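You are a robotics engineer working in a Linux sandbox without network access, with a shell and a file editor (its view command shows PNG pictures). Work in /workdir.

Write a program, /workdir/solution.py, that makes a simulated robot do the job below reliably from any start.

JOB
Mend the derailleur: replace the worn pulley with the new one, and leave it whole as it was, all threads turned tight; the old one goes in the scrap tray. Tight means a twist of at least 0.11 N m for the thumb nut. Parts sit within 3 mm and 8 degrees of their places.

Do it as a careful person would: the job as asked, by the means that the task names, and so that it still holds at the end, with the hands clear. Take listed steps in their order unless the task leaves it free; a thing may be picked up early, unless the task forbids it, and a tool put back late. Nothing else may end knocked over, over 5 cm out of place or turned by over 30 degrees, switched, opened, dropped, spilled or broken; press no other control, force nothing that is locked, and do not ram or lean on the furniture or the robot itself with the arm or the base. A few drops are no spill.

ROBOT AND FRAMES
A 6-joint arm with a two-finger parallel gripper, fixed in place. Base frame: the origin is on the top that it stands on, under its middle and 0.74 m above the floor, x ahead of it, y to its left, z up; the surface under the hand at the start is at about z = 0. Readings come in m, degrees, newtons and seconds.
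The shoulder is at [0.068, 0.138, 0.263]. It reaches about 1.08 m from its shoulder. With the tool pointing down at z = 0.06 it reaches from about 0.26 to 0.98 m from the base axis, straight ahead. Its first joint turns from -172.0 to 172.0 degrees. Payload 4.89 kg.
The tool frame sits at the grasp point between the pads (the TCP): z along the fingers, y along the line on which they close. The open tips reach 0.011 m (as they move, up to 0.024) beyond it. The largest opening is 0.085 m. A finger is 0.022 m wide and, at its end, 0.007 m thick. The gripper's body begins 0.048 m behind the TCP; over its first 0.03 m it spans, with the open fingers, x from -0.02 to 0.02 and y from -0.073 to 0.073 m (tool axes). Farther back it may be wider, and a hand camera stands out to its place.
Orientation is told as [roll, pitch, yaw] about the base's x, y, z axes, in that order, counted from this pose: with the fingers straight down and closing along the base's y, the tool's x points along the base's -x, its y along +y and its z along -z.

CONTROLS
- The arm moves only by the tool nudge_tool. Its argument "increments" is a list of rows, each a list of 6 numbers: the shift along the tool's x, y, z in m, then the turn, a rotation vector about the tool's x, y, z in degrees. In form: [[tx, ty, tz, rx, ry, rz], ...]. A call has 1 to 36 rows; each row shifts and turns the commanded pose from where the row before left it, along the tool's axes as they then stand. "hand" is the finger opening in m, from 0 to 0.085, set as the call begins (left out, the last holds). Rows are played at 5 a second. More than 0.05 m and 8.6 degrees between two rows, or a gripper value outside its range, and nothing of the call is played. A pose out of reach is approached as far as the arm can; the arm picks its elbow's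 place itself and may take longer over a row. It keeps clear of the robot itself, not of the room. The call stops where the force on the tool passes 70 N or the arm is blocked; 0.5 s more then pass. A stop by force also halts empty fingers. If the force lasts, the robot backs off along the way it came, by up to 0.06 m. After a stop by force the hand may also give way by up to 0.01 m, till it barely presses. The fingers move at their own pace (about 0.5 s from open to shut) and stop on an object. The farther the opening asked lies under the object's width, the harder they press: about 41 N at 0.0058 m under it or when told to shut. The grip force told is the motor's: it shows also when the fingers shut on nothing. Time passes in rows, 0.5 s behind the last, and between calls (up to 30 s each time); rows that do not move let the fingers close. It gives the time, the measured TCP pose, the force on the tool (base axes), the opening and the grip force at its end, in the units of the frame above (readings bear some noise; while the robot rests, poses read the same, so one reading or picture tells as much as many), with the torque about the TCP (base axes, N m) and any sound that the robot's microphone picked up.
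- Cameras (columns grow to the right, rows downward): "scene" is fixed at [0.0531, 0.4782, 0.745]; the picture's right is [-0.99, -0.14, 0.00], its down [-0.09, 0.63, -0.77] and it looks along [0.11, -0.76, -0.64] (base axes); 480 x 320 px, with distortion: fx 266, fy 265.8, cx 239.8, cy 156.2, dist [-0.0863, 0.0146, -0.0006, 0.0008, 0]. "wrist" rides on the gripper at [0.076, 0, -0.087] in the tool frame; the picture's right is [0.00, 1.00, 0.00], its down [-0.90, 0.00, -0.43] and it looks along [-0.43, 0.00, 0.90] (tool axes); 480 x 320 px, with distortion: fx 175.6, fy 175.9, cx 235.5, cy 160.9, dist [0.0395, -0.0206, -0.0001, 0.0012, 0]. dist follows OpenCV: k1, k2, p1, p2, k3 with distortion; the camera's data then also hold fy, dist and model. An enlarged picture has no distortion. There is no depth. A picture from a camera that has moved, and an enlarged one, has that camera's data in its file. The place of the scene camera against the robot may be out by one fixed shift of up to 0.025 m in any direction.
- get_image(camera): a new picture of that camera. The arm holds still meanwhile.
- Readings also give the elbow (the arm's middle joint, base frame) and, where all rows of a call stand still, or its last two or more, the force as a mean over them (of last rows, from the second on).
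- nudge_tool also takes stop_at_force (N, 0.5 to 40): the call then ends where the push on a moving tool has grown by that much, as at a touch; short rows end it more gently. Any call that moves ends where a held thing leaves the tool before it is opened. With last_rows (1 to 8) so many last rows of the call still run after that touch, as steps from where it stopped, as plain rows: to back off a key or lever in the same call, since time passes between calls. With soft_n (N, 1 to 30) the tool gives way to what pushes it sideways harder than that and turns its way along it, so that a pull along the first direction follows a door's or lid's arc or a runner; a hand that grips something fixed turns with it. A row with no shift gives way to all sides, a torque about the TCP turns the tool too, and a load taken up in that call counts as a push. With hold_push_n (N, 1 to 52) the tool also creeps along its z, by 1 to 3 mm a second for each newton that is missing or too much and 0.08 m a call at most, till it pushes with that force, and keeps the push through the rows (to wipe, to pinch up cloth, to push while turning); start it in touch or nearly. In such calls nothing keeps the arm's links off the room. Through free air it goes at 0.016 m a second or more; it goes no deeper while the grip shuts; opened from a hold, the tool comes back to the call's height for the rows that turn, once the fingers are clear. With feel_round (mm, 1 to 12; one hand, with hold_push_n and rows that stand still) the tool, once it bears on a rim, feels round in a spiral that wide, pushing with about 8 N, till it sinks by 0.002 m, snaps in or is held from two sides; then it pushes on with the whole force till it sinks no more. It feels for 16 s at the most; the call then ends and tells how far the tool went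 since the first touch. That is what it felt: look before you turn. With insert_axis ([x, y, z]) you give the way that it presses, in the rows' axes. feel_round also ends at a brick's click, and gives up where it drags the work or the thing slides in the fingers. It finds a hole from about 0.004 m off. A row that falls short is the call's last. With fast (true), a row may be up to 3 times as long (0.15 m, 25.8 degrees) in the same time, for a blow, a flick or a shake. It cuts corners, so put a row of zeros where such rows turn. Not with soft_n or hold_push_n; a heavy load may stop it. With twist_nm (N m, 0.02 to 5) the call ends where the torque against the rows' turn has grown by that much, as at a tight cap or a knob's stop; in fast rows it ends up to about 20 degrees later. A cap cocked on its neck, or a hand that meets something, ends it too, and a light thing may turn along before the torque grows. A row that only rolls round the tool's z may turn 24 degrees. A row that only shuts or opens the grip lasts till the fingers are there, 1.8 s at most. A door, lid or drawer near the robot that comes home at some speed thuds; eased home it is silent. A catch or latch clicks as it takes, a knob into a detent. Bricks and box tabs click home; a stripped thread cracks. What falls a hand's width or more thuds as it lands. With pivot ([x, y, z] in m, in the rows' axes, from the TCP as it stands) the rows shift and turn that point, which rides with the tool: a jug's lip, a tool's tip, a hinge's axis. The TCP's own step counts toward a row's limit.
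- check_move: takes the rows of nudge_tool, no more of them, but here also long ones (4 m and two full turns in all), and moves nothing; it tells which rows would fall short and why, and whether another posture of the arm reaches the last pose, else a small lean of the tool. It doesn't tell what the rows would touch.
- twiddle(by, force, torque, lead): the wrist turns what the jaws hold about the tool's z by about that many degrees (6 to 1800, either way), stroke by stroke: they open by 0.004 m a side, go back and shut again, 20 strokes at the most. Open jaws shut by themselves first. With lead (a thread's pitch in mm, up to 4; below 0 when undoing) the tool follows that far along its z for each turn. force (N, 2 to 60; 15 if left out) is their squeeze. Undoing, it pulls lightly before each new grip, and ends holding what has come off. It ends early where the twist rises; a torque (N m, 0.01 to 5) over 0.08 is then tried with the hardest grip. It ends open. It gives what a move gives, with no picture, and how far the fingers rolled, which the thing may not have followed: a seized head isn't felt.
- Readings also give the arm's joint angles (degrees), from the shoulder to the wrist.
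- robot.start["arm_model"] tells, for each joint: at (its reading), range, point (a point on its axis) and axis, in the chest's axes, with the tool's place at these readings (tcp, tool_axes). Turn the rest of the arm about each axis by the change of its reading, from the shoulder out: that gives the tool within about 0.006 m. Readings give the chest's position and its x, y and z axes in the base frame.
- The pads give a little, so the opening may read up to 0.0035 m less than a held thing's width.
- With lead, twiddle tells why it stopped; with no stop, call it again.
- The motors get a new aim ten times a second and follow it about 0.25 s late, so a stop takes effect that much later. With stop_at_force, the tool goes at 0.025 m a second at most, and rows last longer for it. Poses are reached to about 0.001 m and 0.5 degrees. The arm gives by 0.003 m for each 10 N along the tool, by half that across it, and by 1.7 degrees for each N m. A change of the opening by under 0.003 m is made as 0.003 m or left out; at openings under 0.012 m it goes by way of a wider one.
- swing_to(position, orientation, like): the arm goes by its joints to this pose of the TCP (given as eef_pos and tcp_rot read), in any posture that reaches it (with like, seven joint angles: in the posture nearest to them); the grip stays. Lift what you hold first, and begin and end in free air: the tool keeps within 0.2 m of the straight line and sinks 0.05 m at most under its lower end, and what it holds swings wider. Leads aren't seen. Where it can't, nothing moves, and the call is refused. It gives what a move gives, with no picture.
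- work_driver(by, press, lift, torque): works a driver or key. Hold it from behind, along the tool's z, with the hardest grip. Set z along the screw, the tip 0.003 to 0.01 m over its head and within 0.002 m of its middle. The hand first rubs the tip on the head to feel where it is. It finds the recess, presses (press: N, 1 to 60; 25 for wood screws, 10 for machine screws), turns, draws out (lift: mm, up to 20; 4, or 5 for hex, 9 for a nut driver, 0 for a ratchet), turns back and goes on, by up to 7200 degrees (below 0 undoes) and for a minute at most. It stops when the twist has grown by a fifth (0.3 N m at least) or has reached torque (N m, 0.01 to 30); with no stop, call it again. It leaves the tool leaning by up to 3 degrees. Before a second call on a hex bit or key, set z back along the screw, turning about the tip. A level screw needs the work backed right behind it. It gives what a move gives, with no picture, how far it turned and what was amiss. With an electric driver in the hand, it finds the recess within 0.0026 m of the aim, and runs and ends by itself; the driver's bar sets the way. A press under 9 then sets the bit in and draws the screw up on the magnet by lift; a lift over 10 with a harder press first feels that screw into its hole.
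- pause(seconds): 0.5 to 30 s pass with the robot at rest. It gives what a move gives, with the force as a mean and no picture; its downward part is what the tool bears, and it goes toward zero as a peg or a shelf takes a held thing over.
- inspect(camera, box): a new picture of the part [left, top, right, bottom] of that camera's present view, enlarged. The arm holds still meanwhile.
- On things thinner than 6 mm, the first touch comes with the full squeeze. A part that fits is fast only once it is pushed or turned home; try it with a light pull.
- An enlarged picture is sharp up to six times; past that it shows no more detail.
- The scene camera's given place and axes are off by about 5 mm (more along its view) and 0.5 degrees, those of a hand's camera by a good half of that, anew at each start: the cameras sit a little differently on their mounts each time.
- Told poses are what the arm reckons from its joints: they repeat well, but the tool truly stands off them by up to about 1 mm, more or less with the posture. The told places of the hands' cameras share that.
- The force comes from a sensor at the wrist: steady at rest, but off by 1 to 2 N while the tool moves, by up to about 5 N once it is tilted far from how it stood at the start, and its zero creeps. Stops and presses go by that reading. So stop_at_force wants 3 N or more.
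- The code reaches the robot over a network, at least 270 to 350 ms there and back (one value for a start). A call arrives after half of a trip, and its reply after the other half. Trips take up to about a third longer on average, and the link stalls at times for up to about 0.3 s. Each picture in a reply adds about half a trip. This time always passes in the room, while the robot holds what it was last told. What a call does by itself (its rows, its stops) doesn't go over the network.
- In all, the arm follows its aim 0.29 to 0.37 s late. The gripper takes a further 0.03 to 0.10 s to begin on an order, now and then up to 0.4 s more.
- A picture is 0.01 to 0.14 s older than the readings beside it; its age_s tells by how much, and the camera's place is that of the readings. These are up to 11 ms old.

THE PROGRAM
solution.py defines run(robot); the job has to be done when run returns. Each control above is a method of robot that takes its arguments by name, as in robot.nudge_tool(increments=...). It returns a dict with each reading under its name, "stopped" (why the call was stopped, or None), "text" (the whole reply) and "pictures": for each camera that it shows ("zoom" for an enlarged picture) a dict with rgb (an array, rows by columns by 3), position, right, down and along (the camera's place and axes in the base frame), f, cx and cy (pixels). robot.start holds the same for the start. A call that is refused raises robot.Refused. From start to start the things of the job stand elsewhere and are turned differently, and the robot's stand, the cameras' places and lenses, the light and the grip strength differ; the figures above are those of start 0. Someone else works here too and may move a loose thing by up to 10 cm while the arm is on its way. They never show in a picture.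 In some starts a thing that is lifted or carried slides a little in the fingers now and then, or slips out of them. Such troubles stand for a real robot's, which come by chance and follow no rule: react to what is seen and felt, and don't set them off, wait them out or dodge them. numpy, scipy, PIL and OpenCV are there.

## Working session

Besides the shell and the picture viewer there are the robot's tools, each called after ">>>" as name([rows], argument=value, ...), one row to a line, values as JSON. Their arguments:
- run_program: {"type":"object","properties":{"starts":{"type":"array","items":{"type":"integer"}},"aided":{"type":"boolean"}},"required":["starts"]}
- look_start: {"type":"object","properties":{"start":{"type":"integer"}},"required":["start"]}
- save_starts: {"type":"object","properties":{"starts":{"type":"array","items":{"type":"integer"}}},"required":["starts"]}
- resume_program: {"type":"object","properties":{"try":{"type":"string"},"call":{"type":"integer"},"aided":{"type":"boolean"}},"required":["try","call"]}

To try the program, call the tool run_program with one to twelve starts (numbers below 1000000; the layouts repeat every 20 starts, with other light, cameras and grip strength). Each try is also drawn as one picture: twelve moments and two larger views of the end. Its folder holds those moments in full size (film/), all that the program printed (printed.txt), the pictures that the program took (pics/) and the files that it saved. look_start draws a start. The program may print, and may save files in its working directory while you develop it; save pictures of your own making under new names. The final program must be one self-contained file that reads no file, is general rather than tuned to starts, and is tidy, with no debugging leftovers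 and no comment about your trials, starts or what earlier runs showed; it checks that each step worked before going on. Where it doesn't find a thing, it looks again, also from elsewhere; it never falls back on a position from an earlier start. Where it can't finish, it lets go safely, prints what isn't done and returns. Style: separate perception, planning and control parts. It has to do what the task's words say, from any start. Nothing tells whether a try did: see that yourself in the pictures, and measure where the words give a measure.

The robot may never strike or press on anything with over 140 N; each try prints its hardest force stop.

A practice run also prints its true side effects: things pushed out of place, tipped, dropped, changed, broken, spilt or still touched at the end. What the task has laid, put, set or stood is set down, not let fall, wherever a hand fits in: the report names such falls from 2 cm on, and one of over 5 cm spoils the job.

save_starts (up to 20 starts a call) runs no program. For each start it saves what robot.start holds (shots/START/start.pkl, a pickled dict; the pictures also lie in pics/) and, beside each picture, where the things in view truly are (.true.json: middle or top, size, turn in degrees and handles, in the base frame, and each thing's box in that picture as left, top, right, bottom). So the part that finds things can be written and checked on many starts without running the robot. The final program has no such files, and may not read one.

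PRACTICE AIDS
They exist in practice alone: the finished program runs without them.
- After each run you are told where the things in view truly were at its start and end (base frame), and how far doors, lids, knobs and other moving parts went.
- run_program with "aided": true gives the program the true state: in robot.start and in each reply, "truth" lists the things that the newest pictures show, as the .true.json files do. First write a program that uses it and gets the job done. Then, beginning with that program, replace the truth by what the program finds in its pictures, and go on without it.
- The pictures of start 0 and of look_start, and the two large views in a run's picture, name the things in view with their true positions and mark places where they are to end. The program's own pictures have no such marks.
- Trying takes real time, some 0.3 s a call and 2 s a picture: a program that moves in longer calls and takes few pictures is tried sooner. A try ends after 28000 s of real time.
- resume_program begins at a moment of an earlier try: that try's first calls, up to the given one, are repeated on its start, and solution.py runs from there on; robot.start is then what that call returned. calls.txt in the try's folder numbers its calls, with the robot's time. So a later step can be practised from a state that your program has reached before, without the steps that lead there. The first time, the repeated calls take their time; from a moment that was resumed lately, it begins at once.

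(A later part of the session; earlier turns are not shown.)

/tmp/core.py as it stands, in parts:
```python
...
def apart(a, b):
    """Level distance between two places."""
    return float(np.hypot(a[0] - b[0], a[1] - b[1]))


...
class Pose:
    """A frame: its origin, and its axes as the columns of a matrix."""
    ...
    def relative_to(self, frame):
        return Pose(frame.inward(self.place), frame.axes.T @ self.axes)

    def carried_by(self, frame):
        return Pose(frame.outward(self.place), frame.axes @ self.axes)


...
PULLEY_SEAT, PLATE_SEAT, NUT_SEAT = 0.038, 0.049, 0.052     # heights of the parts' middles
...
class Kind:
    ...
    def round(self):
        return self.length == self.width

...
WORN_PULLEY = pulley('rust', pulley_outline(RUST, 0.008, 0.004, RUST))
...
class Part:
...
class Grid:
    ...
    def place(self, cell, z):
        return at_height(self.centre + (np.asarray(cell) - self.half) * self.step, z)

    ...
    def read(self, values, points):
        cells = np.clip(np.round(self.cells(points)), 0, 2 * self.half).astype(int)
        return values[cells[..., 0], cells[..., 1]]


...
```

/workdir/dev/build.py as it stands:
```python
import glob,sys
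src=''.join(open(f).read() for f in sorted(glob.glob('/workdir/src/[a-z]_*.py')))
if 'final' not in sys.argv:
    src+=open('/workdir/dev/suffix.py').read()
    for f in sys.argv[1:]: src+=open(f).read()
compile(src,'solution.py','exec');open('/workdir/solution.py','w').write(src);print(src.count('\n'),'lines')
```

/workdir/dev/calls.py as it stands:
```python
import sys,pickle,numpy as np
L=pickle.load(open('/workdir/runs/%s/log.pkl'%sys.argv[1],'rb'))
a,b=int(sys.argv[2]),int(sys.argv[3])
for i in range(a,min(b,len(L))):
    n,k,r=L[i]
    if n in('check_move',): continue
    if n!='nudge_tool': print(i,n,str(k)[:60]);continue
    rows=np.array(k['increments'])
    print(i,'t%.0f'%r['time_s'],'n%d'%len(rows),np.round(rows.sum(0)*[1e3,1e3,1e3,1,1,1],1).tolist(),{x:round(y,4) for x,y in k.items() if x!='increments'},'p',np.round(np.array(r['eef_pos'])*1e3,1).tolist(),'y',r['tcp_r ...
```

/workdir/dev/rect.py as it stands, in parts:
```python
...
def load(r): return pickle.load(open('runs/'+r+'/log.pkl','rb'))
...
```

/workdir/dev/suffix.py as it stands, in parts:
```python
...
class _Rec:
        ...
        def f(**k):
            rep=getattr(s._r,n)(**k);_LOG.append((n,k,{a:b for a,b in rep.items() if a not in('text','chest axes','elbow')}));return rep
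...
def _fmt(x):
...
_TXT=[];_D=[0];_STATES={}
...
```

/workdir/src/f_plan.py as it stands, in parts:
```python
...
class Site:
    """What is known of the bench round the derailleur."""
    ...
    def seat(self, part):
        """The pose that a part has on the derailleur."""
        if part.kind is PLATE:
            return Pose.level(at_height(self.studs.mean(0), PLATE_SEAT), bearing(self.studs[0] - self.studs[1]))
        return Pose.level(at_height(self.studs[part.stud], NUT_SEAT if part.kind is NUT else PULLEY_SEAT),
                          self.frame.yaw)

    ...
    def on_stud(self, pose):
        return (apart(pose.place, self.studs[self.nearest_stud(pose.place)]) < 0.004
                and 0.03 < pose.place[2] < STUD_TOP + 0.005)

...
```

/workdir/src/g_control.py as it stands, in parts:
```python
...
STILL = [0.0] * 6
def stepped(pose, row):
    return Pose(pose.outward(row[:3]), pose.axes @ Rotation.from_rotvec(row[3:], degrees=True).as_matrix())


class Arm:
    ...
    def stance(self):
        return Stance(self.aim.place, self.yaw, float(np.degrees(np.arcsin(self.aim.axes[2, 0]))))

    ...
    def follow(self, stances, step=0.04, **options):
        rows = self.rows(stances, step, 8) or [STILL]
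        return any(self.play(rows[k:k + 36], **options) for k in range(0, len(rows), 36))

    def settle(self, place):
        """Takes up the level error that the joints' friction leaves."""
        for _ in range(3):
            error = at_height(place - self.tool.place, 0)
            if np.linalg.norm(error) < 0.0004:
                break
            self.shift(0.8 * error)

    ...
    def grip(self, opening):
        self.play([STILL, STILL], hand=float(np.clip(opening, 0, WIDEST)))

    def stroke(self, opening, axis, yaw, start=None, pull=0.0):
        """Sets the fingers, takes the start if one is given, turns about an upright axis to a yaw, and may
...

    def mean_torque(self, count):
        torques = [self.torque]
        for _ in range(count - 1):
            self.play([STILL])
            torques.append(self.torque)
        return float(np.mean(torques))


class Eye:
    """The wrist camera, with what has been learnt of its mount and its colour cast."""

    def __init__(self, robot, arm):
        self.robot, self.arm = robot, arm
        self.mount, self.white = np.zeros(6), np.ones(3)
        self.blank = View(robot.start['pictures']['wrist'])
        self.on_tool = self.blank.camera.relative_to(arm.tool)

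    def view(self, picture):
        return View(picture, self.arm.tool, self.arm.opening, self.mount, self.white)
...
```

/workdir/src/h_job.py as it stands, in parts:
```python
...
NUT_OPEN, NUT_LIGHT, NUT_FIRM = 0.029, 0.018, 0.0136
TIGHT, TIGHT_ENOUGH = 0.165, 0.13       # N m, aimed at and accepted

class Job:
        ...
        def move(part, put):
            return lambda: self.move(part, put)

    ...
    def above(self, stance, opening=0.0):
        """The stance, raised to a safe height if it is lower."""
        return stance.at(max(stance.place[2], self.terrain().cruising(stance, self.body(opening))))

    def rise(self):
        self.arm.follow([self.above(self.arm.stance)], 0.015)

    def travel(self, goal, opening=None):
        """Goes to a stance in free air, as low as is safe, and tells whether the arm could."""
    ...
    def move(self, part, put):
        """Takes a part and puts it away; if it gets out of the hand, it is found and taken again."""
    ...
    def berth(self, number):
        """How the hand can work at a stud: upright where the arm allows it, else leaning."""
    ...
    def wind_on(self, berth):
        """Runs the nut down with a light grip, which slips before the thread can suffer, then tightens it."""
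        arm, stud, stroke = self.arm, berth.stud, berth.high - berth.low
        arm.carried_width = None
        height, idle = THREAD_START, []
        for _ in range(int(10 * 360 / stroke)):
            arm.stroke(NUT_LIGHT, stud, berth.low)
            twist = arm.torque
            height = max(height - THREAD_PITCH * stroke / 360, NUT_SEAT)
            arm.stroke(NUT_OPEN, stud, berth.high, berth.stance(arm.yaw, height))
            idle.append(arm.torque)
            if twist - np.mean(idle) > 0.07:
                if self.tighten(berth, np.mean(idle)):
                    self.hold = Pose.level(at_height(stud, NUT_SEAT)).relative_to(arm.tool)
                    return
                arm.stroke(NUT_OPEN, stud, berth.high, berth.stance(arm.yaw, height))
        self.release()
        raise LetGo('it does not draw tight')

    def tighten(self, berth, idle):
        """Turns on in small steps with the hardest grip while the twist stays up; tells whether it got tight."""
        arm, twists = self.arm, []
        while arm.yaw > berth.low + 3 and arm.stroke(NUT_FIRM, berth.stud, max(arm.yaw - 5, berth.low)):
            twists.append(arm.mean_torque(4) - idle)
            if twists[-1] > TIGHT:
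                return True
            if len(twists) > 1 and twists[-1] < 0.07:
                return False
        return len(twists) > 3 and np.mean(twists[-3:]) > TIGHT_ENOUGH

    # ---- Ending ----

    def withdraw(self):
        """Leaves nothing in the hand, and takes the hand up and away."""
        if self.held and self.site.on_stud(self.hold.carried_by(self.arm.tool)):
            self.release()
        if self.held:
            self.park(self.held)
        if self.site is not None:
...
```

```bash
cd /workdir && python dev/calls.py 018_start244 645 690 | sed -E "s/\{'hand': ([0-9.]+)\}/h\1/" | cut -c1-190
```

```text
645 t1287 n4 [0.0, 0.0, 0.0, 0.0, 0.0, 56.0] h0.018 p [354.3, -140.7, 73.5] y -27.5 F [-2.2, 0.6, 0.5] T [0.17, 0.01, 0.03] w 0.0215 g 18.3  
646 t1289 n5 [0.0, 0.0, 0.1, 0.0, 0.0, -56.0] h0.029 p [354.8, -141.2, 73.7] y 28.4 F [0.2, -0.5, 0.1] T [0.07, 0.02, -0.01] w 0.0289 g 0.0  
647 t1292 n4 [0.0, 0.0, 0.0, 0.0, 0.0, 56.0] h0.018 p [354.3, -140.8, 73.4] y -27.7 F [-0.6, -1.5, 0.3] T [0.15, -0.06, 0.01] w 0.0215 g 19.4  
648 t1295 n5 [0.0, 0.0, 0.1, 0.0, 0.0, -56.0] h0.029 p [354.6, -140.9, 73.4] y 28.3 F [-0.6, -0.7, 0.3] T [0.09, -0.09, -0.01] w 0.0289 g 0.0  
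649 t1297 n4 [0.0, 0.0, 0.0, 0.0, 0.0, 56.0] h0.018 p [354.3, -140.8, 73.2] y -27.6 F [-3.1, 0.6, 0.3] T [0.17, 0.01, 0.02] w 0.0215 g 19.4  
650 t1300 n5 [0.0, 0.0, 0.1, 0.0, 0.0, -56.0] h0.029 p [355.2, -141.3, 73.9] y 28.2 F [-0.5, -0.4, 0.0] T [0.05, -0.07, 0.01] w 0.0289 g 0.0  
651 t1302 n4 [0.0, 0.0, 0.0, 0.0, 0.0, 56.0] h0.018 p [354.7, -140.9, 73.5] y -27.6 F [0.3, -1.3, -3.2] T [0.07, -0.01, 0.01] w 0.0215 g 19.9  
652 t1306 n5 [0.0, 0.0, 0.2, 0.0, 0.0, -56.0] h0.029 p [354.9, -141.1, 73.6] y 28.4 F [-0.4, -0.5, 0.3] T [0.07, -0.05, 0.01] w 0.0289 g 0.1  
653 t1308 n4 [0.0, 0.0, 0.0, 0.0, 0.0, 56.0] h0.018 p [354.7, -140.9, 73.4] y -27.5 F [0.6, 1.9, 0.9] T [0.2, -0.02, 0.1] w 0.0215 g 20.1  
654 t1310 n5 [0.0, 0.0, 0.1, 0.0, 0.0, -56.0] h0.029 p [354.6, -140.9, 73.0] y 28.2 F [-0.5, -0.4, 0.1] T [0.05, -0.07, 0.01] w 0.0289 g 0.0  
655 t1312 n2 [0.0, 0.0, 0.0, 0.0, 0.0, 5.0] h0.0136 p [354.5, -140.4, 72.9] y 23.7 F [-1.9, 0.4, 0.8] T [0.25, 0.07, 0.19] w 0.0215 g 31.4  
656 t1313 n1 [0.0, 0.0, 0.0, 0.0, 0.0, 0.0] {} p [354.5, -140.4, 72.9] y 23.5 F [-2.0, 0.5, 0.7] T [0.29, 0.11, 0.14] w 0.0215 g 31.9  
657 t1314 n1 [0.0, 0.0, 0.0, 0.0, 0.0, 0.0] {} p [354.4, -140.4, 72.9] y 23.4 F [-2.1, 0.6, 0.5] T [0.32, 0.12, 0.1] w 0.0215 g 31.7  
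658 t1315 n1 [0.0, 0.0, 0.0, 0.0, 0.0, 0.0] {} p [354.5, -140.5, 72.9] y 23.4 F [-2.3, 1.0, 0.7] T [0.15, 0.02, 0.02] w 0.0215 g 31.5  
659 t1317 n2 [0.0, 0.0, 0.0, 0.0, 0.0, 5.0] h0.0136 p [354.7, -140.4, 73.0] y 18.6 F [1.3, 1.4, 0.4] T [0.16, -0.07, 0.12] w 0.0215 g 32.0  
660 t1318 n1 [0.0, 0.0, 0.0, 0.0, 0.0, 0.0] {} p [354.6, -140.4, 73.0] y 18.5 F [1.8, 1.7, 0.2] T [0.12, -0.03, 0.1] w 0.0215 g 31.7  
661 t1319 n1 [0.0, 0.0, 0.0, 0.0, 0.0, 0.0] {} p [354.6, -140.4, 73.0] y 18.4 F [1.4, 1.4, 0.5] T [0.18, -0.07, 0.07] w 0.0215 g 31.2  
662 t1320 n1 [0.0, 0.0, 0.0, 0.0, 0.0, 0.0] {} p [354.6, -140.4, 73.0] y 18.4 F [1.7, 1.3, 0.4] T [0.22, -0.02, 0.05] w 0.0215 g 31.9  
663 t1322 n2 [0.0, 0.0, 0.0, 0.0, 0.0, 5.0] h0.0136 p [354.2, -140.6, 73.0] y 13.6 F [-2.1, 2.3, 0.6] T [0.21, 0.03, 0.15] w 0.0215 g 31.2  
664 t1323 n1 [0.0, 0.0, 0.0, 0.0, 0.0, 0.0] {} p [354.2, -140.6, 73.0] y 13.5 F [-2.3, 2.2, 1.4] T [0.29, 0.0, 0.1] w 0.0215 g 32.3  
665 t1324 n1 [0.0, 0.0, 0.0, 0.0, 0.0, 0.0] {} p [354.2, -140.6, 73.0] y 13.5 F [-2.0, 2.4, 1.1] T [0.28, 0.06, 0.1] w 0.0215 g 31.2  
666 t1325 n1 [0.0, 0.0, 0.0, 0.0, 0.0, 0.0] {} p [354.2, -140.6, 73.0] y 13.5 F [-2.0, 2.1, 1.0] T [0.3, 0.07, 0.09] w 0.0215 g 31.6  
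667 t1327 n2 [0.0, 0.0, 0.0, 0.0, 0.0, 5.0] h0.0136 p [354.5, -140.5, 73.0] y 8.7 F [-1.8, 2.0, 0.6] T [0.15, -0.06, 0.15] w 0.0215 g 30.1  
668 t1328 n1 [0.0, 0.0, 0.0, 0.0, 0.0, 0.0] {} p [354.5, -140.5, 73.0] y 8.7 F [-1.8, 2.1, 0.6] T [0.13, -0.06, 0.14] w 0.0215 g 30.8  
669 t1329 n1 [0.0, 0.0, 0.0, 0.0, 0.0, 0.0] {} p [354.5, -140.5, 73.0] y 8.7 F [-1.7, 1.9, 0.6] T [0.18, -0.04, 0.13] w 0.0215 g 30.0  
670 t1330 n1 [0.0, 0.0, 0.0, 0.0, 0.0, 0.0] {} p [354.5, -140.5, 73.0] y 8.6 F [-1.6, 2.0, 0.6] T [0.14, -0.02, 0.13] w 0.0215 g 30.3  
671 t1332 n2 [0.0, 0.0, 0.0, 0.0, 0.0, 5.0] h0.0136 p [354.8, -140.5, 73.0] y 3.4 F [1.7, 2.7, 0.4] T [0.13, -0.09, 0.11] w 0.0215 g 30.6  
672 t1333 n1 [0.0, 0.0, 0.0, 0.0, 0.0, 0.0] {} p [354.8, -140.5, 73.0] y 3.4 F [1.5, 2.7, 0.5] T [0.14, -0.13, 0.08] w 0.0215 g 30.8  
673 t1334 n1 [0.0, 0.0, 0.0, 0.0, 0.0, 0.0] {} p [354.8, -140.6, 73.0] y 3.2 F [1.9, 2.5, 0.2] T [0.16, -0.09, 0.0] w 0.0215 g 30.9  
674 t1335 n1 [0.0, 0.0, 0.0, 0.0, 0.0, 0.0] {} p [354.8, -140.5, 73.0] y 3.2 F [1.9, 2.2, 0.1] T [0.22, -0.07, -0.01] w 0.0215 g 30.6  
675 t1337 n3 [0.0, 0.0, 0.0, 0.0, 0.0, -25.0] h0.029 p [354.6, -141.3, 73.2] y 28.3 F [-0.4, -0.5, -0.1] T [0.07, -0.07, 0.0] w 0.0296 g 0.1  
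676 t1339 n4 [0.0, 0.0, 0.0, 0.0, 0.0, 56.0] h0.018 p [354.7, -140.8, 73.4] y -27.4 F [-0.5, -0.9, 0.7] T [0.08, -0.06, 0.08] w 0.0215 g 18.9  
677 t1341 n5 [0.0, 0.0, 0.1, 0.0, 0.0, -56.0] h0.029 p [354.8, -140.8, 73.2] y 28.4 F [-0.2, -0.5, 0.3] T [0.07, -0.02, 0.01] w 0.0289 g 0.1  
678 t1343 n2 [0.0, 0.0, 0.0, 0.0, 0.0, 5.0] h0.0136 p [354.7, -140.4, 73.1] y 23.8 F [-2.8, 2.0, 1.4] T [0.1, -0.02, 0.24] w 0.0215 g 35.4  
679 t1344 n1 [0.0, 0.0, 0.0, 0.0, 0.0, 0.0] {} p [354.7, -140.4, 73.1] y 23.7 F [-3.0, 1.7, 1.4] T [0.15, -0.02, 0.18] w 0.0215 g 35.2  
680 t1345 n1 [0.0, 0.0, 0.0, 0.0, 0.0, 0.0] {} p [354.7, -140.4, 73.1] y 23.6 F [-2.7, 2.1, 1.1] T [0.11, 0.02, 0.16] w 0.0215 g 35.5  
681 t1346 n1 [0.0, 0.0, 0.0, 0.0, 0.0, 0.0] {} p [354.7, -140.4, 73.1] y 23.6 F [-2.6, 1.7, 1.3] T [0.17, 0.02, 0.15] w 0.0215 g 35.3  
682 t1348 n2 [0.0, 0.0, 0.0, 0.0, 0.0, 0.0] h0.0326 p [354.3, -141.1, 73.2] y 23.3 F [0.1, -0.6, 0.4] T [0.07, 0.0, 0.0] w 0.0328 g 0.0  
683 t1349 n2 [0.0, 0.0, -15.2, 0.0, 0.0, 0.0] {} p [354.0, -140.9, 88.8] y 23.3 F [0.0, -0.8, -0.3] T [0.11, -0.01, -0.01] w 0.0328 g 0.1  
684 inspect {'camera': 'wrist', 'box': [195, 157, 275, 210]}
686 t1354 n13 [-237.3, -84.4, -51.7, 0.0, 0.0, 0.0] h0.085 p [606.1, -124.5, 140.4] y 23.3 F [-0.6, -0.6, 0.4] T [0.07, -0.11, 0.0] w 0.085 g 0.0  
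687 get_image {'camera': 'wrist'}
688 inspect {'camera': 'wrist', 'box': [190, 93, 280, 153]}
689 t1357 n1 [0.0, 0.0, 0.0, 0.0, 0.0, 0.0] {} p [605.9, -124.6, 140.3] y 23.3 F [-0.8, -0.5, 0.3] T [0.07, -0.12, 0.0] w 0.085 g 0.0  
```

```bash
cd /workdir && cat dev/lib.py | head -60; ls -la /tmp/*.py 2>/dev/null | tail; sed -n 1,40p runs/016_start207/solution.py | head -5; tail -30 runs/016_start207/solution.py
```

```text
import pickle,glob,sys,types,numpy as np,cv2
def module(pat='src/[a-z]_*.py'):
    src=''.join(open(f).read() for f in sorted(glob.glob('/workdir/'+pat)))
    open('/tmp/core.py','w').write(src)
    sys.path.insert(0,'/tmp');import core;return core
S=module()
from scipy.spatial.transform import Rotation as Rot
R0=np.diag([-1.,1.,-1.])
def tool(p,rpy): return S.Pose(np.array(p,float),Rot.from_euler('xyz',rpy,degrees=True).as_matrix()@R0)
RUNS=['010_start9','011_start107','011_start112','011_start113','011_start101','011_start116']
def log(r): return pickle.load(open('/workdir/runs/'+r+'/log.pkl','rb'))
def view(e,**k): return S.View(e['pic'],tool(e['p'],e['rpy']),e['w'],**k)
def truth(e,name): return [x for x in e['truth'] if x['name']==name and 'centre' in x]
def tpose(t): return S.Pose.level(t['centre'],t['yaw'])
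def shot(i):
    import json
    st=pickle.load(open('/workdir/shots/%d/start.pkl'%i,'rb'));th={}
    for f in glob.glob('/workdir/shots/%d/pics/*.true.json'%i):
        for t in json.load(open(f))['things']:
            if 'centre' in t: th[t['name']]=t
    return st,th
def sheet(out,ims,cols=4,sc=0.8):
    from PIL import Image,ImageDraw
    H,W=int(ims[0][1].shape[0]*sc),int(ims[0][1].shape[1]*sc)
    M=Image.new('RGB',(W*cols,H*((len(ims)+cols-1)//cols)))
    for i,(t,a) in enumerate(ims):
        im=Image.fromarray(np.clip(a,0,255).astype(np.uint8)).convert('RGB').resize((W,H),Image.LANCZOS)
        ImageDraw.Draw(im).text((3,3),t,fill=(255,255,0));M.paste(im,(W*(i%cols),H*(i//cols)))
    M.save('/workdir/pics/'+out)
def draw(v,outline,pose,gain=1.5):
    im=np.clip(v.rgb*gain,0,255).astype(np.uint8).copy()
    P=pose.outward(S.outline_in_view(outline,pose,v));px=v.project(P)[0];ok=v.shows(P)
    for p,o in zip(px,ok):
        cv2.circle(im,tuple(int(round(x*16)) for x in np.clip(p,-1e4,1e4)),12,(0,255,255) if o else (255,0,255),-1,cv2.LINE_AA,4)
    return im
-rw-r--r-- 1 agent agent   686 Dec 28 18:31 /tmp/t13.py
-rw-r--r-- 1 agent agent   570 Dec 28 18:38 /tmp/t14.py
-rw-r--r-- 1 agent agent   930 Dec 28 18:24 /tmp/t2.py
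-rw-r--r-- 1 agent agent  1084 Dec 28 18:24 /tmp/t3.py
-rw-r--r-- 1 agent agent   832 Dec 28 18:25 /tmp/t4.py
-rw-r--r-- 1 agent agent  1692 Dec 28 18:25 /tmp/t5.py
-rw-r--r-- 1 agent agent  1475 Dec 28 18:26 /tmp/t6.py
-rw-r--r-- 1 agent agent  1252 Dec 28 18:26 /tmp/t7.py
-rw-r--r-- 1 agent agent  1803 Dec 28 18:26 /tmp/t8.py
-rw-r--r-- 1 agent agent   866 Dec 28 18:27 /tmp/t9.py
"""Replace the worn pulley of a derailleur cage.

The two thumb nuts and the cage plate come off and are parked on the bench, the worn pulley is
laid in the scrap tray, the new one goes on its stud, and plate and nuts go back, turned tight.

    return '' if isinstance(x,View) else str(x)
_TXT=[];_D=[0]
def _wrap(name):
    f=getattr(Job,name)
    def g(s,*a,**k):
        i=len(_TXT);_TXT.append('%s#%d t%.0f %s(%s)'%(' '*_D[0],len(_LOG),s.arm.reading['time_s'],name,', '.join(_fmt(x) for x in a)));_D[0]+=1
        try:
            r=f(s,*a,**k);_TXT[i]+=' -> '+_fmt(r)
            if name=='see_hold': _TXT[i]+=' hold %s world %s F%s w%.4f g%s'%(np.round(s.hold.place*1e3,1).tolist(),_fmt(s.hold.carried_by(s.arm.tool)),s.arm.force.tolist(),s.arm.opening,s.arm.reading['gripper_force'])
            if name=='measure_derailleur': _TXT[i]+=' mount %s %s'%(_fmt(s.eye.mount),_fmt(s.site.frame))
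            if name in('survey','find_tray'): _TXT[i]+=' tray '+_fmt(s.site.tray)
            return r
        except BaseException as e: _TXT[i]+=' !! %r'%e;raise
        finally: _D[0]-=1
    setattr(Job,name,g)
for _n in [n for n in vars(Job) if not n.startswith('_') and n not in('body','terrain','above','steps','rise','stroke_range','locate','loosen','lookouts','overlook','travel','choose_grasp','mounting_yaw','release')]: _wrap(_n)
_run=run
def run(robot):
    t=_time.process_time()
    try: _run(HOOK(_Rec(robot)))
    except BaseException: _TXT.append(_tb.format_exc());print(_tb.format_exc()[-600:])
    finally:
        _TXT.append('cpu %.0f s'%(_time.process_time()-t));_pk.dump(_LOG,open('log.pkl','wb'));open('steps.txt','w').write('\n'.join(_TXT)+'\n')
def HOOK(r): return r
def _run(robot):
    print(robot.start['eef_pos'],robot.start['time_s'],(robot.start['stopped'] or '')[:30])
    r=robot.nudge_tool(increments=[STILL]*2,hold_push_n=8,feel_round=2)
    print(r['text'][:900])
    r=robot.nudge_tool(increments=[STILL]*2)
    print(r['eef_pos'],r['wrist_force'])
```

```bash
cd /workdir && python - <<'E'
import pickle,numpy as np,glob
for d in sorted(glob.glob('runs/01[348]_*')):
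    try:L=pickle.load(open(d+'/log.pkl','rb'))
    except Exception: continue
    idle=[r['wrist_torque'] for n,k,r in L if n=='nudge_tool' and k.get('hand')==0.029]
    firm=[(r['wrist_torque'][2],r['gripper_force']) for n,k,r in L if n=='nudge_tool' and k.get('hand')==0.0136 and 0<np.array(k['increments'])[:,5].sum()<8]
    if idle: print(d[5:],'idle z %.3f sd %.3f'%(np.mean(idle,0)[2],np.std(idle,0)[2]),'g%.0f'%np.mean([f[1] for f in firm] or [0]),[f[0] for f in firm][:22])
E
```

```text
013_start200 idle z -0.005 sd 0.012 g38 [0.15, 0.19]
013_start201 idle z -0.016 sd 0.010 g38 [0.17, -0.01, 0.0, 0.0, 0.0, -0.01, 0.01, 0.01, 0.01, 0.01, -0.04, 0.02, 0.01, 0.01, 0.03, 0.08, 0.0, 0.0, -0.01, 0.0, 0.01, 0.02]
013_start202 idle z 0.010 sd 0.009 g31 [0.16, 0.21, 0.22, 0.19, 0.19, 0.2, 0.17, 0.14, 0.17, 0.12, 0.16, 0.21, 0.21, 0.13, 0.15, 0.17, 0.14, 0.11, 0.16, 0.21, 0.14, 0.19]
014_start203 idle z 0.009 sd 0.011 g36 [0.19, 0.22, 0.24, 0.21, 0.22, 0.22, 0.24, 0.18, 0.23]
014_start204 idle z -0.002 sd 0.017 g0 []
014_start205 idle z 0.021 sd 0.011 g37 [0.16, 0.23, 0.24, 0.2, 0.24, 0.15, 0.22, 0.22, 0.29]
014_start206 idle z -0.003 sd 0.011 g32 [0.16, 0.21, 0.02, 0.01, 0.17, 0.2, 0.19, 0.21, 0.18, 0.19]
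014_start207 idle z 0.003 sd 0.009 g35 [0.12, 0.19, 0.24, 0.15, 0.17, 0.13, 0.14, 0.15, 0.16, 0.19, 0.13, 0.2, 0.17, 0.14, 0.16, 0.12, 0.16, 0.22, 0.18, 0.21, 0.22, 0.15]
014_start208 idle z 0.024 sd 0.015 g30 [0.15, 0.22, 0.24, 0.25, 0.21, 0.25, 0.24, 0.25]
014_start209 idle z -0.005 sd 0.012 g40 [0.14, 0.18, 0.18, 0.17, 0.21, 0.15, 0.19, 0.26, 0.16, 0.17]
014_start210 idle z 0.022 sd 0.015 g36 [0.22, 0.24, 0.17, 0.23, 0.3]
014_start211 idle z 0.009 sd 0.007 g42 [0.13, 0.2, 0.19, 0.27, 0.2]
014_start212 idle z 0.000 sd 0.008 g37 [0.14, 0.18, 0.22, 0.14, 0.2, 0.01, 0.03, 0.14, 0.17, 0.21, 0.18]
014_start213 idle z -0.003 sd 0.013 g32 [0.15, 0.18, 0.17, 0.2, 0.18, 0.21]
014_start218 idle z 0.007 sd 0.012 g38 [0.15, 0.21, 0.14, 0.17, 0.18, 0.21, 0.16, 0.19, 0.24]
018_start235 idle z -0.002 sd 0.007 g26 [0.2, 0.2, 0.21, 0.15, 0.16, 0.14, 0.14, 0.18, 0.19, 0.2]
018_start244 idle z -0.000 sd 0.008 g31 [0.16, 0.16, 0.13, 0.14, 0.13, 0.13, 0.1, 0.11, 0.14, 0.19, 0.1, 0.13, 0.13, 0.21, 0.21, 0.16, 0.19, 0.12, 0.15, 0.15, 0.11, 0.24]
```

```bash
cd /workdir && cat > dev/mkres.py <<'E'
# usage: mkres.py RUN CALL  -> writes /tmp/res.py, which defines restored(robot) -> Job
import sys,pickle,base64,zlib
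S=pickle.load(open('/workdir/runs/%s/states.pkl'%sys.argv[1],'rb'))
if len(sys.argv)<3: print([k for k in S if S[k]]);sys.exit()
st=S[int(sys.argv[2])]
L=pickle.load(open('/workdir/runs/%s/log.pkl'%sys.argv[1],'rb'))
pic=dict(L[0][2]['pictures']['wrist']);pic['rgb']=pic['rgb']*0
blob=base64.b64encode(zlib.compress(pickle.dumps((st,pic,L[int(sys.argv[2])][2] if 'eef_pos' in L[int(sys.argv[2])][2] else None)))).decode()
open('/tmp/res.py','w').write('''
import base64 as _b64, zlib as _zl
def restored(robot):
    st,pic,_=_pk.loads(_zl.decompress(_b64.b64decode(%r)))
    robot.start=dict(robot.pause(seconds=0.5));robot.start['pictures']={'wrist':pic}
    j=Job(robot);P=lambda p:None if p is None else Pose(*p)
    j.eye.on_tool=P(st['on_tool']);j.eye.mount=st['mount'];j.eye.white=st['white']
    j.arm.aim=P(st['aim']);j.arm.yaw=st['yaw']
    j.site=Site(P(st['frame']),[*j.nuts,j.plate,j.worn,j.new,Part('the sound pulley',WORN_PULLEY)])
    j.site.grid.centre=st['grid'];j.site.studs=st['studs'];j.site.tray=P(st['tray'])
    j.site.known=np.unpackbits(st['known'])[:j.site.known.size].reshape(j.site.known.shape).copy()
    for p,(pose,stud) in zip(j.site.parts,st['parts']): p.pose=P(pose);p.stud=stud
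    return j
''' % blob)
E
python dev/mkres.py 018_start244; python dev/mkres.py 018_start244 689
cat > /tmp/p_break.py <<'E'
def _run(robot):
    j=restored(robot);arm=j.arm
    for nut in j.nuts[::-1]:
        b=j.berth(nut.stud)
        st=b.stance(b.low,NUT_SEAT)
        j.travel(j.above(st,NUT_OPEN),NUT_OPEN)
        arm.follow([st],0.005);arm.settle(st.place);idle=arm.mean_torque(3)
        arm.grip(NUT_FIRM);out=[arm.torque]
        for k in range(14):
            arm.stroke(NUT_FIRM,b.stud,arm.yaw+3);out.append(arm.torque)
        print(nut.stud,round(idle,3),out)
        arm.grip(NUT_OPEN);j.rise()
E
python dev/build.py /tmp/res.py /tmp/p_break.py
```

```text
[5, 11, 32, 129, 251, 270, 273, 296, 317, 363, 554, 684, 688, 690]Traceback (most recent call last):
  File "/workdir/dev/mkres.py", line 5, in <module>
    st=S[int(sys.argv[2])]
       ~^^^^^^^^^^^^^^^^^^
KeyError: 689
Traceback (most recent call last):
  File "/workdir/dev/build.py", line 5, in <module>
    for f in sys.argv[1:]: src+=open(f).read()
                                ~~~~^^^
FileNotFoundError: [Errno 2] No such file or directory: '/tmp/res.py'
```

```bash
cd /workdir && python dev/mkres.py 018_start244 690 && cat > /tmp/p_break.py <<'E'
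def _run(robot):
    j=restored(robot);arm=j.arm
    for nut in j.nuts[::-1]:
        b=j.berth(nut.stud)
        st=b.stance(b.low,NUT_SEAT)
        j.travel(j.above(st,NUT_OPEN),NUT_OPEN)
        arm.follow([st],0.005);arm.settle(st.place);idle=arm.mean_torque(3)
        arm.grip(NUT_FIRM);out=[arm.torque]
        for k in range(14):
            arm.stroke(NUT_FIRM,b.stud,arm.yaw+3);out.append(arm.torque)
        print(nut.stud,round(idle,3),out)
        arm.grip(NUT_OPEN);j.rise()
E
python dev/build.py /tmp/res.py /tmp/p_break.py; tail -2 runs/018_start244/calls.txt | cut -c1-150
```

```text
1798 lines
689 1357.4 s nudge_tool
690 1358.8 s nudge_tool
```

>>> resume_program(try="018_start244", call=690)

```text
start 244: the program ran to its end; ended at 1427 s after 54 calls; force stops 0; side effects: none; picture: runs/019_start244/film.png
truly, at the start (base frame, m): upper pulley middle [0.286, -0.14, 0.038], turned 180.0 degrees; new pulley middle [0.468, -0.131, 0.005], turned 44.0 degrees; cage plate middle [0.32, -0.14, 0.049], turned 180.0 degrees; thumb nut middle [0.354, -0.14, 0.052], turned 180.0 degrees; thumb nut middle [0.286, -0.14, 0.052], turned 180.0 degrees; worn pulley middle [0.354, -0.14, 0.038], turned 180.0 degrees; scrap tray top [0.579, -0.133, 0.004], turned 98.0 degrees; scrap tray middle [0.579, -0.133, 0.014], turned 98.0 degrees; leaflet middle [0.329, -0.385, 0.133], turned -170.0 degrees
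truly, at the end (base frame, m): upper pulley middle [0.286, -0.14, 0.038], turned -180.0 degrees; new pulley middle [0.354, -0.14, 0.038], turned 41.0 degrees; cage plate middle [0.32, -0.14, 0.049], turned 180.0 degrees; thumb nut middle [0.354, -0.14, 0.052], turned -101.0 degrees; thumb nut middle [0.286, -0.14, 0.052], turned -103.0 degrees; worn pulley middle [0.58, -0.135, 0.009], turned 164.0 degrees; scrap tray top [0.579, -0.133, 0.004], turned 98.0 degrees; leaflet middle [0.329, -0.385, 0.133], turned -170.0 degrees; scrap tray middle [0.579, -0.133, 0.014], turned 98.0 degrees
1 0.003 [0.02, -0.16, -0.16, -0.13, -0.16, -0.2, -0.2, -0.21, -0.2, -0.18, -0.17, -0.15, -0.11, -0.09, -0.06]
0 0.02 [0.01, -0.18, -0.12, -0.13, -0.15, -0.18, -0.14, -0.12, -0.16, -0.19, -0.19, -0.17, -0.17, -0.14, -0.12]
```

```bash
cd /workdir && python - <<'E'
import re
p='src/h_job.py';s=open(p).read()
old=s[s.index("    def tighten(self, berth, idle):"):s.index("    # ---- Ending ----")]
new='''    def tighten(self, berth, idle):
        """Turns on in small steps with the hardest grip while the twist stays up; tells whether it got tight.
        The twist is read as each step ends, since the pads creep at rest."""
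        arm, twists = self.arm, []
        while arm.yaw > berth.low + 3 and arm.stroke(NUT_FIRM, berth.stud, max(arm.yaw - 5, berth.low)):
            twists.append(arm.torque - idle)
            if len(twists) > 1 and np.mean(sorted(twists)[-2:]) > TIGHT:
                return True
            if len(twists) > 1 and max(twists[-2:]) < BEARING:
                return False
        return len(twists) > 2 and sorted(twists)[-3] > TIGHT_ENOUGH

'''
s=s.replace(old,new)
s=s.replace("TIGHT, TIGHT_ENOUGH = 0.165, 0.13       # N m, aimed at and accepted","BEARING = 0.07              # N m; a nut that takes more than this has reached the plate\nTIGHT, TIGHT_ENOUGH = 0.17, 0.13        # N m, aimed at and accepted")
s=s.replace("if twist - np.mean(idle) > 0.07:","if twist - np.mean(idle) > BEARING:")
open(p,'w').write(s)
p='src/g_control.py';s=open(p).read()
old=s[s.index("\n    def mean_torque(self, count):"):s.index("\n\nclass Eye:")]
s=s.replace(old,"")
open(p,'w').write(s)
E
grep -n -B6 -A4 "class Eye" src/g_control.py
for d in runs/01[348]_*; do grep -H -m2 -B1 "LetGo" $d/steps.txt | cut -c1-170; done
```

```text
151-            if self.jolts > 4:
152-                raise
153-            return False
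154-        return True
155-
156-
157:class Eye:
158-    """The wrist camera, with what has been learnt of its mount and its colour cast."""
159-
160-    def __init__(self, robot, arm):
161-        self.robot, self.arm = robot, arm
runs/014_start205/steps.txt-   #192 t371 lift() -> True
runs/014_start205/steps.txt: #193 t373 park(second thumb nut) !! LetGo('it slipped out of the fingers')
runs/014_start205/steps.txt:  #193 t373 set_down(second thumb nut, [387.2, -106.7, 0.0], 36) !! LetGo('it slipped out of the fingers')
runs/018_start235/steps.txt-#304 t532 move(cage plate, g) -> None
runs/018_start235/steps.txt: #304 t532 take(cage plate) !! LetGo('it slipped out of the fingers')
--
runs/018_start235/steps.txt-   #315 t546 see_hold() -> True hold [-0.5, -0.4, 21.9] world P[534.8, -316.7, 6.1] y-44.1 t0.3 F[0.1, 0.46, -0.07] w0.0059 g32.7
runs/018_start235/steps.txt:  #316 t546 lift() !! LetGo('it slipped out of the fingers')
runs/018_start244/steps.txt-#318 t649 move(cage plate, g) -> None
runs/018_start244/steps.txt: #318 t649 take(cage plate) !! LetGo('it slipped out of the fingers')
--
runs/018_start244/steps.txt-   #329 t662 see_hold() -> True hold [0.2, -0.5, 22.1] world P[451.0, -58.4, 6.2] y0.6 t0.4 F[-0.18, -0.8, 0.47] w0.0059 g38.5
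runs/018_start244/steps.txt:  #330 t662 lift() !! LetGo('it slipped out of the fingers')
```

```bash
cd /workdir && cat > dev/dropper.py <<'E'

class _Drop:
    """Lets the carried part fall after a number of rows."""
    job=None;left=None;n=0
    def __init__(s,r): s._r=r;s.start=r.start;s.Refused=r.Refused;s.hand=0.085
    def __getattr__(s,n): return getattr(s._r,n)
    def nudge_tool(s,**k):
        j=_Drop.job;s.hand=k.get('hand',s.hand)
        if j is None or _Drop.left is None or not j.arm.carried_width or 'feel_round' in k: return s._r.nudge_tool(**k)
        rows=k['increments'];aim=j.arm.aim
        for i,row in enumerate(rows):
            aim=stepped(aim,row)
            if _Drop.left(j,j.hold.carried_by(aim)):
                _Drop.left=None
                r=s._r.nudge_tool(**dict(k,increments=rows[:i+1]))
                _TXT.append('   DROP %s at %s'%(j.held.name,_fmt(j.hold.carried_by(aim).relative_to(j.site.frame))))
                s._r.nudge_tool(increments=[STILL]*3,hand=min(0.085,r['width']+0.007))
                r=dict(s._r.nudge_tool(increments=[STILL]*3,hand=s.hand));r['stopped']='stopped: it left the tool'
                return r
        return s._r.nudge_tool(**k)
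def HOOK(r): return _Drop(r)
def _near(rng,place,lo,hi,zmin):
    d=rng.uniform(lo,hi)
    return lambda j,p: apart(p.place,place)<d and p.place[2]>zmin
def _away(rng,place,lo,hi,zmin):
    d=rng.uniform(lo,hi)
    return lambda j,p: apart(p.place,place)>d and p.place[2]>zmin
def _try(j,part,put,cond,tag):
    _Drop.job=j;_Drop.left=cond
    try: j.move(part,put);ok='ok'
    except (Trouble,LetGo) as e: ok='FAIL %s'%e
    _TXT.append('RESULT %s %s %s'%(tag,part.name,ok));_Drop.left=None
    return ok=='ok'
print=lambda *a:_TXT.append('   PRINT '+' '.join(map(str,a)))
E
python dev/mkres.py 018_start235
cat > /tmp/p_nut.py <<'E'
def _run(robot):
    j=restored(robot);rng=np.random.default_rng(SEED);nut=j.nuts[1];seat=j.site.seat(nut)
    Job.wind_on=lambda s,b:setattr(s.arm,'carried_width',None)
    Site.sits_home=lambda s,p:s.on_stud(p.pose)
    for n in range(5):
        if not _try(j,nut,j.mount,_near(rng,seat.place,0.0,0.03,0.06) if n%2 else _near(rng,seat.place,0.002,0.003,0.06),'mount%d'%n): break
        if not _try(j,nut,j.park,_away(rng,seat.place,0.0,0.05,0.066),'park%d'%n): break
E
grep -n "^#" runs/018_start235/steps.txt | cut -c1-80
```

```text
[5, 11, 32, 131, 231, 253, 256, 281, 303, 344, 457, 582, 586, 588]
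1:#1 t0 find_derailleur() -> None
3:#6 t4 survey() -> None tray P[669.2, -625.1, 0.0] y135.1 t0.1
8:#12 t15 measure_derailleur() -> None mount [0.8, 0.3, -4.5, -0.2, 2.5, -0.1] P
9:#33 t35 move(first thumb nut, g) -> None
22:#132 t233 move(second thumb nut, g) -> None
35:#232 t428 move(cage plate, g) -> None
46:#254 t456 find_tray() -> None tray P[671.1, -631.1, -0.1] y135.4 t0.2
48:#257 t462 move(worn pulley, g) -> None
61:#282 t497 move(new pulley, g) -> None
72:#304 t532 move(cage plate, g) -> None
91:#345 t583 move(second thumb nut, g) -> None
104:#458 t795 move(first thumb nut, g) -> None
117:#583 t1023 check_scrap() -> None
121:#587 t1029 withdraw() -> None
```

```bash
cd /workdir && python dev/mkres.py 018_start235 344 && echo "SEED=1" > /tmp/seed.py && python dev/build.py /tmp/res.py dev/dropper.py /tmp/seed.py /tmp/p_nut.py
```

```text
1823 lines
```

>>> resume_program(try="018_start235", call=344, aided=true)

```text
start 235: the program ran to its end; ended at 1080 s after 367 calls; force stops 0; side effects: jw nut2 is still touched; picture: runs/020_start235/film.png
truly, at the start (base frame, m): upper pulley middle [0.421, -0.407, 0.038], turned 135.0 degrees; new pulley middle [0.582, -0.54, 0.005], turned -88.0 degrees; cage plate middle [0.445, -0.431, 0.049], turned 135.0 degrees; thumb nut middle [0.47, -0.455, 0.052], turned 135.0 degrees; thumb nut middle [0.421, -0.407, 0.052], turned 135.0 degrees; worn pulley middle [0.47, -0.455, 0.038], turned 135.0 degrees; scrap tray top [0.672, -0.629, 0.004], turned 135.0 degrees; leaflet middle [0.188, -0.478, 0.133], turned 139.0 degrees
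truly, at the end (base frame, m): upper pulley middle [0.421, -0.408, 0.038], turned 136.0 degrees; new pulley middle [0.469, -0.455, 0.038], turned -167.0 degrees; cage plate middle [0.446, -0.431, 0.049], turned 136.0 degrees; thumb nut middle [0.421, -0.407, 0.051], turned 132.0 degrees; scrap tray top [0.672, -0.629, 0.004], turned 135.0 degrees; leaflet middle [0.188, -0.478, 0.133], turned 139.0 degrees; scrap tray middle [0.672, -0.629, 0.014], turned 135.0 degrees
```

```bash
cd /workdir; grep -n -E "DROP|RESULT|PRINT|spot\(|search\(|!!|wind_off|insert" runs/020_start235/steps.txt | cut -c1-175 | head -90
```

```text
4:  #8 t589 spot(second thumb nut, P[475.3, -341.5, 6.0] y32.4 t0.0) -> P[475.3, -341.4, 6.0] y32.3 t0.0
8: #15 t600 mount(second thumb nut) !! LetGo('it slipped out of the fingers')
9:   DROP the second thumb nut at P[-34.0, 0.5, 69.1] y108.2 t0.3
10:   PRINT the second thumb nut: it slipped out of the fingers
11: #20 t607 search(second thumb nut) -> None
13:  #25 t611 spot(second thumb nut, P[423.2, -410.8, 12.0] y0.0 t0.0) -> P[421.2, -407.6, 56.8] y6.2 t0.7
15:  #28 t616 spot(second thumb nut, P[421.2, -407.6, 56.8] y6.2 t0.7) -> P[421.4, -407.5, 56.7] y0.6 t0.1
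18:  #33 t622 wind_off(second thumb nut) -> True
22:  #40 t634 insert(second thumb nut, [421.4, -407.7, 52.0], -16.58, 0) -> True
24:  #45 t641 spot(second thumb nut, P[421.4, -407.5, 56.8] y68.8 t0.1) -> P[421.5, -407.3, 56.6] y68.7 t0.1
25:RESULT mount0 the second thumb nut ok
28:  #48 t645 spot(second thumb nut, P[421.5, -407.3, 56.6] y68.7 t0.1) -> P[421.5, -407.5, 56.7] y68.9 t0.2
31:  #53 t650 wind_off(second thumb nut) -> True
37:   #63 t666 spot(second thumb nut, P[475.7, -340.9, 5.6] y130.3 t0.5) -> P[475.4, -340.7, 6.0] y130.6 t0.0
38:RESULT park0 the second thumb nut ok
41:  #67 t669 spot(second thumb nut, P[475.4, -340.7, 6.0] y130.6 t0.0) -> P[475.9, -340.8, 6.0] y130.5 t0.0
45: #77 t683 mount(second thumb nut) !! LetGo('it slipped out of the fingers')
46:   DROP the second thumb nut at P[-34.1, 0.3, 69.1] y167.9 t0.4
47:   PRINT the second thumb nut: it slipped out of the fingers
48: #82 t690 search(second thumb nut) -> None
50:  #87 t695 spot(second thumb nut, P[423.0, -412.8, 12.0] y0.0 t0.0) -> P[421.2, -407.8, 56.5] y1.0 t0.8
52:  #90 t700 spot(second thumb nut, P[421.2, -407.8, 56.5] y1.0 t0.8) -> P[421.4, -407.5, 56.6] y10.3 t0.1
55:  #95 t706 wind_off(second thumb nut) -> True
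59:  #102 t718 insert(second thumb nut, [421.3, -407.6, 52.0], -16.58, 0) -> True
61:  #110 t729 spot(second thumb nut, P[421.3, -407.5, 56.7] y59.5 t0.2) -> P[421.3, -407.4, 56.7] y59.4 t0.1
62:RESULT mount1 the second thumb nut ok
65:  #113 t732 spot(second thumb nut, P[421.3, -407.4, 56.7] y59.4 t0.1) -> P[421.6, -407.5, 56.7] y59.4 t0.1
68:  #121 t742 wind_off(second thumb nut) -> True
74:   #131 t758 spot(second thumb nut, P[475.9, -341.1, 5.7] y122.1 t0.2) -> P[475.8, -340.9, 6.0] y122.2 t0.0
75:RESULT park1 the second thumb nut ok
78:  #135 t761 spot(second thumb nut, P[475.8, -340.9, 6.0] y122.2 t0.0) -> P[475.7, -340.7, 6.0] y122.3 t0.0
82: #145 t775 mount(second thumb nut) !! LetGo('it slipped out of the fingers')
83:   DROP the second thumb nut at P[-33.8, 0.3, 69.1] y167.8 t0.3
84:   PRINT the second thumb nut: it slipped out of the fingers
85: #150 t782 search(second thumb nut) -> None
87:  #155 t787 spot(second thumb nut, P[423.4, -413.1, 12.0] y0.0 t0.0) -> P[423.1, -407.6, 54.3] y4.0 t15.4
89:  #158 t792 spot(second thumb nut, P[423.1, -407.6, 54.3] y4.0 t15.4) -> P[421.4, -407.5, 56.5] y7.7 t0.5
92:  #166 t802 wind_off(second thumb nut) -> True
96:  #173 t814 insert(second thumb nut, [421.6, -407.5, 52.0], -16.58, 0) -> True
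98:  #178 t821 spot(second thumb nut, P[421.4, -407.3, 56.6] y70.7 t0.1) -> P[421.3, -407.4, 56.9] y70.8 t0.2
99:RESULT mount2 the second thumb nut ok
102:  #181 t825 spot(second thumb nut, P[421.3, -407.4, 56.9] y70.8 t0.2) -> P[421.4, -407.8, 56.9] y90.5 t0.2
105:  #188 t833 wind_off(second thumb nut) -> True
107: #192 t842 park(second thumb nut) !! LetGo('it slipped out of the fingers')
108:  #192 t842 hover([475.5, -341.1, 0.0], -16.6) !! LetGo('it slipped out of the fingers')
109:   DROP the second thumb nut at P[-37.0, 34.6, 69.0] y-168.0 t0.2
110:   PRINT the second thumb nut: it slipped out of the fingers
111: #198 t850 search(second thumb nut) -> None
113:  #203 t855 spot(second thumb nut, P[478.8, -329.1, 12.0] y0.0 t0.0) -> P[490.8, -327.0, 6.0] y-9.1 t0.0
115:  #207 t858 spot(second thumb nut, P[490.8, -327.0, 6.0] y-9.1 t0.0) -> P[489.9, -327.0, 6.0] y10.8 t0.0
123:   #223 t880 spot(second thumb nut, P[490.5, -327.0, 4.3] y10.7 t0.6) -> P[489.0, -326.9, 6.0] y30.2 t0.0
124:RESULT park2 the second thumb nut ok
127:  #227 t883 spot(second thumb nut, P[489.0, -326.9, 6.0] y30.2 t0.0) -> P[489.0, -326.7, 6.0] y30.3 t0.0
131: #237 t897 mount(second thumb nut) !! LetGo('it slipped out of the fingers')
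132:   DROP the second thumb nut at P[-35.2, 18.0, 69.1] y69.2 t0.3
133:   PRINT the second thumb nut: it slipped out of the fingers
134: #242 t904 search(second thumb nut) -> None
136:  #247 t909 spot(second thumb nut, P[473.6, -364.6, 12.0] y0.0 t0.0) -> P[475.9, -364.1, 6.0] y-10.4 t0.0
138:  #251 t913 spot(second thumb nut, P[475.9, -364.1, 6.0] y-10.4 t0.0) -> P[476.1, -363.9, 6.0] y-10.6 t0.0
144:  #261 t927 insert(second thumb nut, [421.7, -407.6, 52.0], -16.58, 0) -> True
146:  #268 t937 spot(second thumb nut, P[421.4, -407.3, 56.7] y-76.1 t0.2) -> P[421.4, -407.5, 56.7] y-76.1 t0.1
147:RESULT mount3 the second thumb nut ok
150:  #271 t940 spot(second thumb nut, P[421.4, -407.5, 56.7] y-76.1 t0.1) -> P[421.6, -407.6, 56.8] y-76.2 t0.1
153:  #276 t946 wind_off(second thumb nut) -> True
155: #278 t951 park(second thumb nut) !! LetGo('it slipped out of the fingers')
156:  #278 t951 hover([475.4, -341.0, 0.0], -16.6) !! LetGo('it slipped out of the fingers')
157:   DROP the second thumb nut at P[-37.2, 34.4, 69.0] y24.2 t0.5
158:   PRINT the second thumb nut: it slipped out of the fingers
159: #284 t958 search(second thumb nut) -> None
161:  #289 t963 spot(second thumb nut, P[481.5, -338.1, 12.0] y0.0 t0.0) -> P[483.4, -337.0, 6.0] y5.1 t0.0
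163:  #293 t965 spot(second thumb nut, P[483.4, -337.0, 6.0] y5.1 t0.0) -> P[482.6, -336.4, 6.0] y5.3 t0.0
171:   #311 t990 spot(second thumb nut, P[482.0, -336.3, 4.4] y25.4 t1.0) -> P[481.1, -335.7, 6.0] y25.0 t0.0
172:RESULT park3 the second thumb nut ok
173:#312 t990 move(second thumb nut, g) !! Trouble('the second thumb nut does not turn')
175:  #315 t993 spot(second thumb nut, P[481.1, -335.7, 6.0] y25.0 t0.0) -> P[481.2, -335.3, 6.0] y24.9 t0.0
179: #325 t1007 mount(second thumb nut) !! LetGo('it slipped out of the fingers')
180:   DROP the second thumb nut at P[-34.0, 0.4, 69.1] y68.1 t0.3
181:   PRINT the second thumb nut: it slipped out of the fingers
182: #330 t1014 search(second thumb nut) -> None
184:  #335 t1019 spot(second thumb nut, P[420.2, -412.8, 12.0] y0.0 t0.0) -> P[423.2, -407.5, 45.3] y-7.2 t16.7
185: #336 t1019 take(second thumb nut) !! Trouble('the second thumb nut does not turn')
186:  #338 t1024 spot(second thumb nut, P[423.2, -407.5, 45.3] y-7.2 t16.7) -> P[421.2, -407.8, 48.8] y-6.3 t1.4
189:  #345 t1033 wind_off(second thumb nut) !! Trouble('the second thumb nut does not turn')
190:RESULT mount4 the second thumb nut FAIL the second thumb nut does not turn
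```

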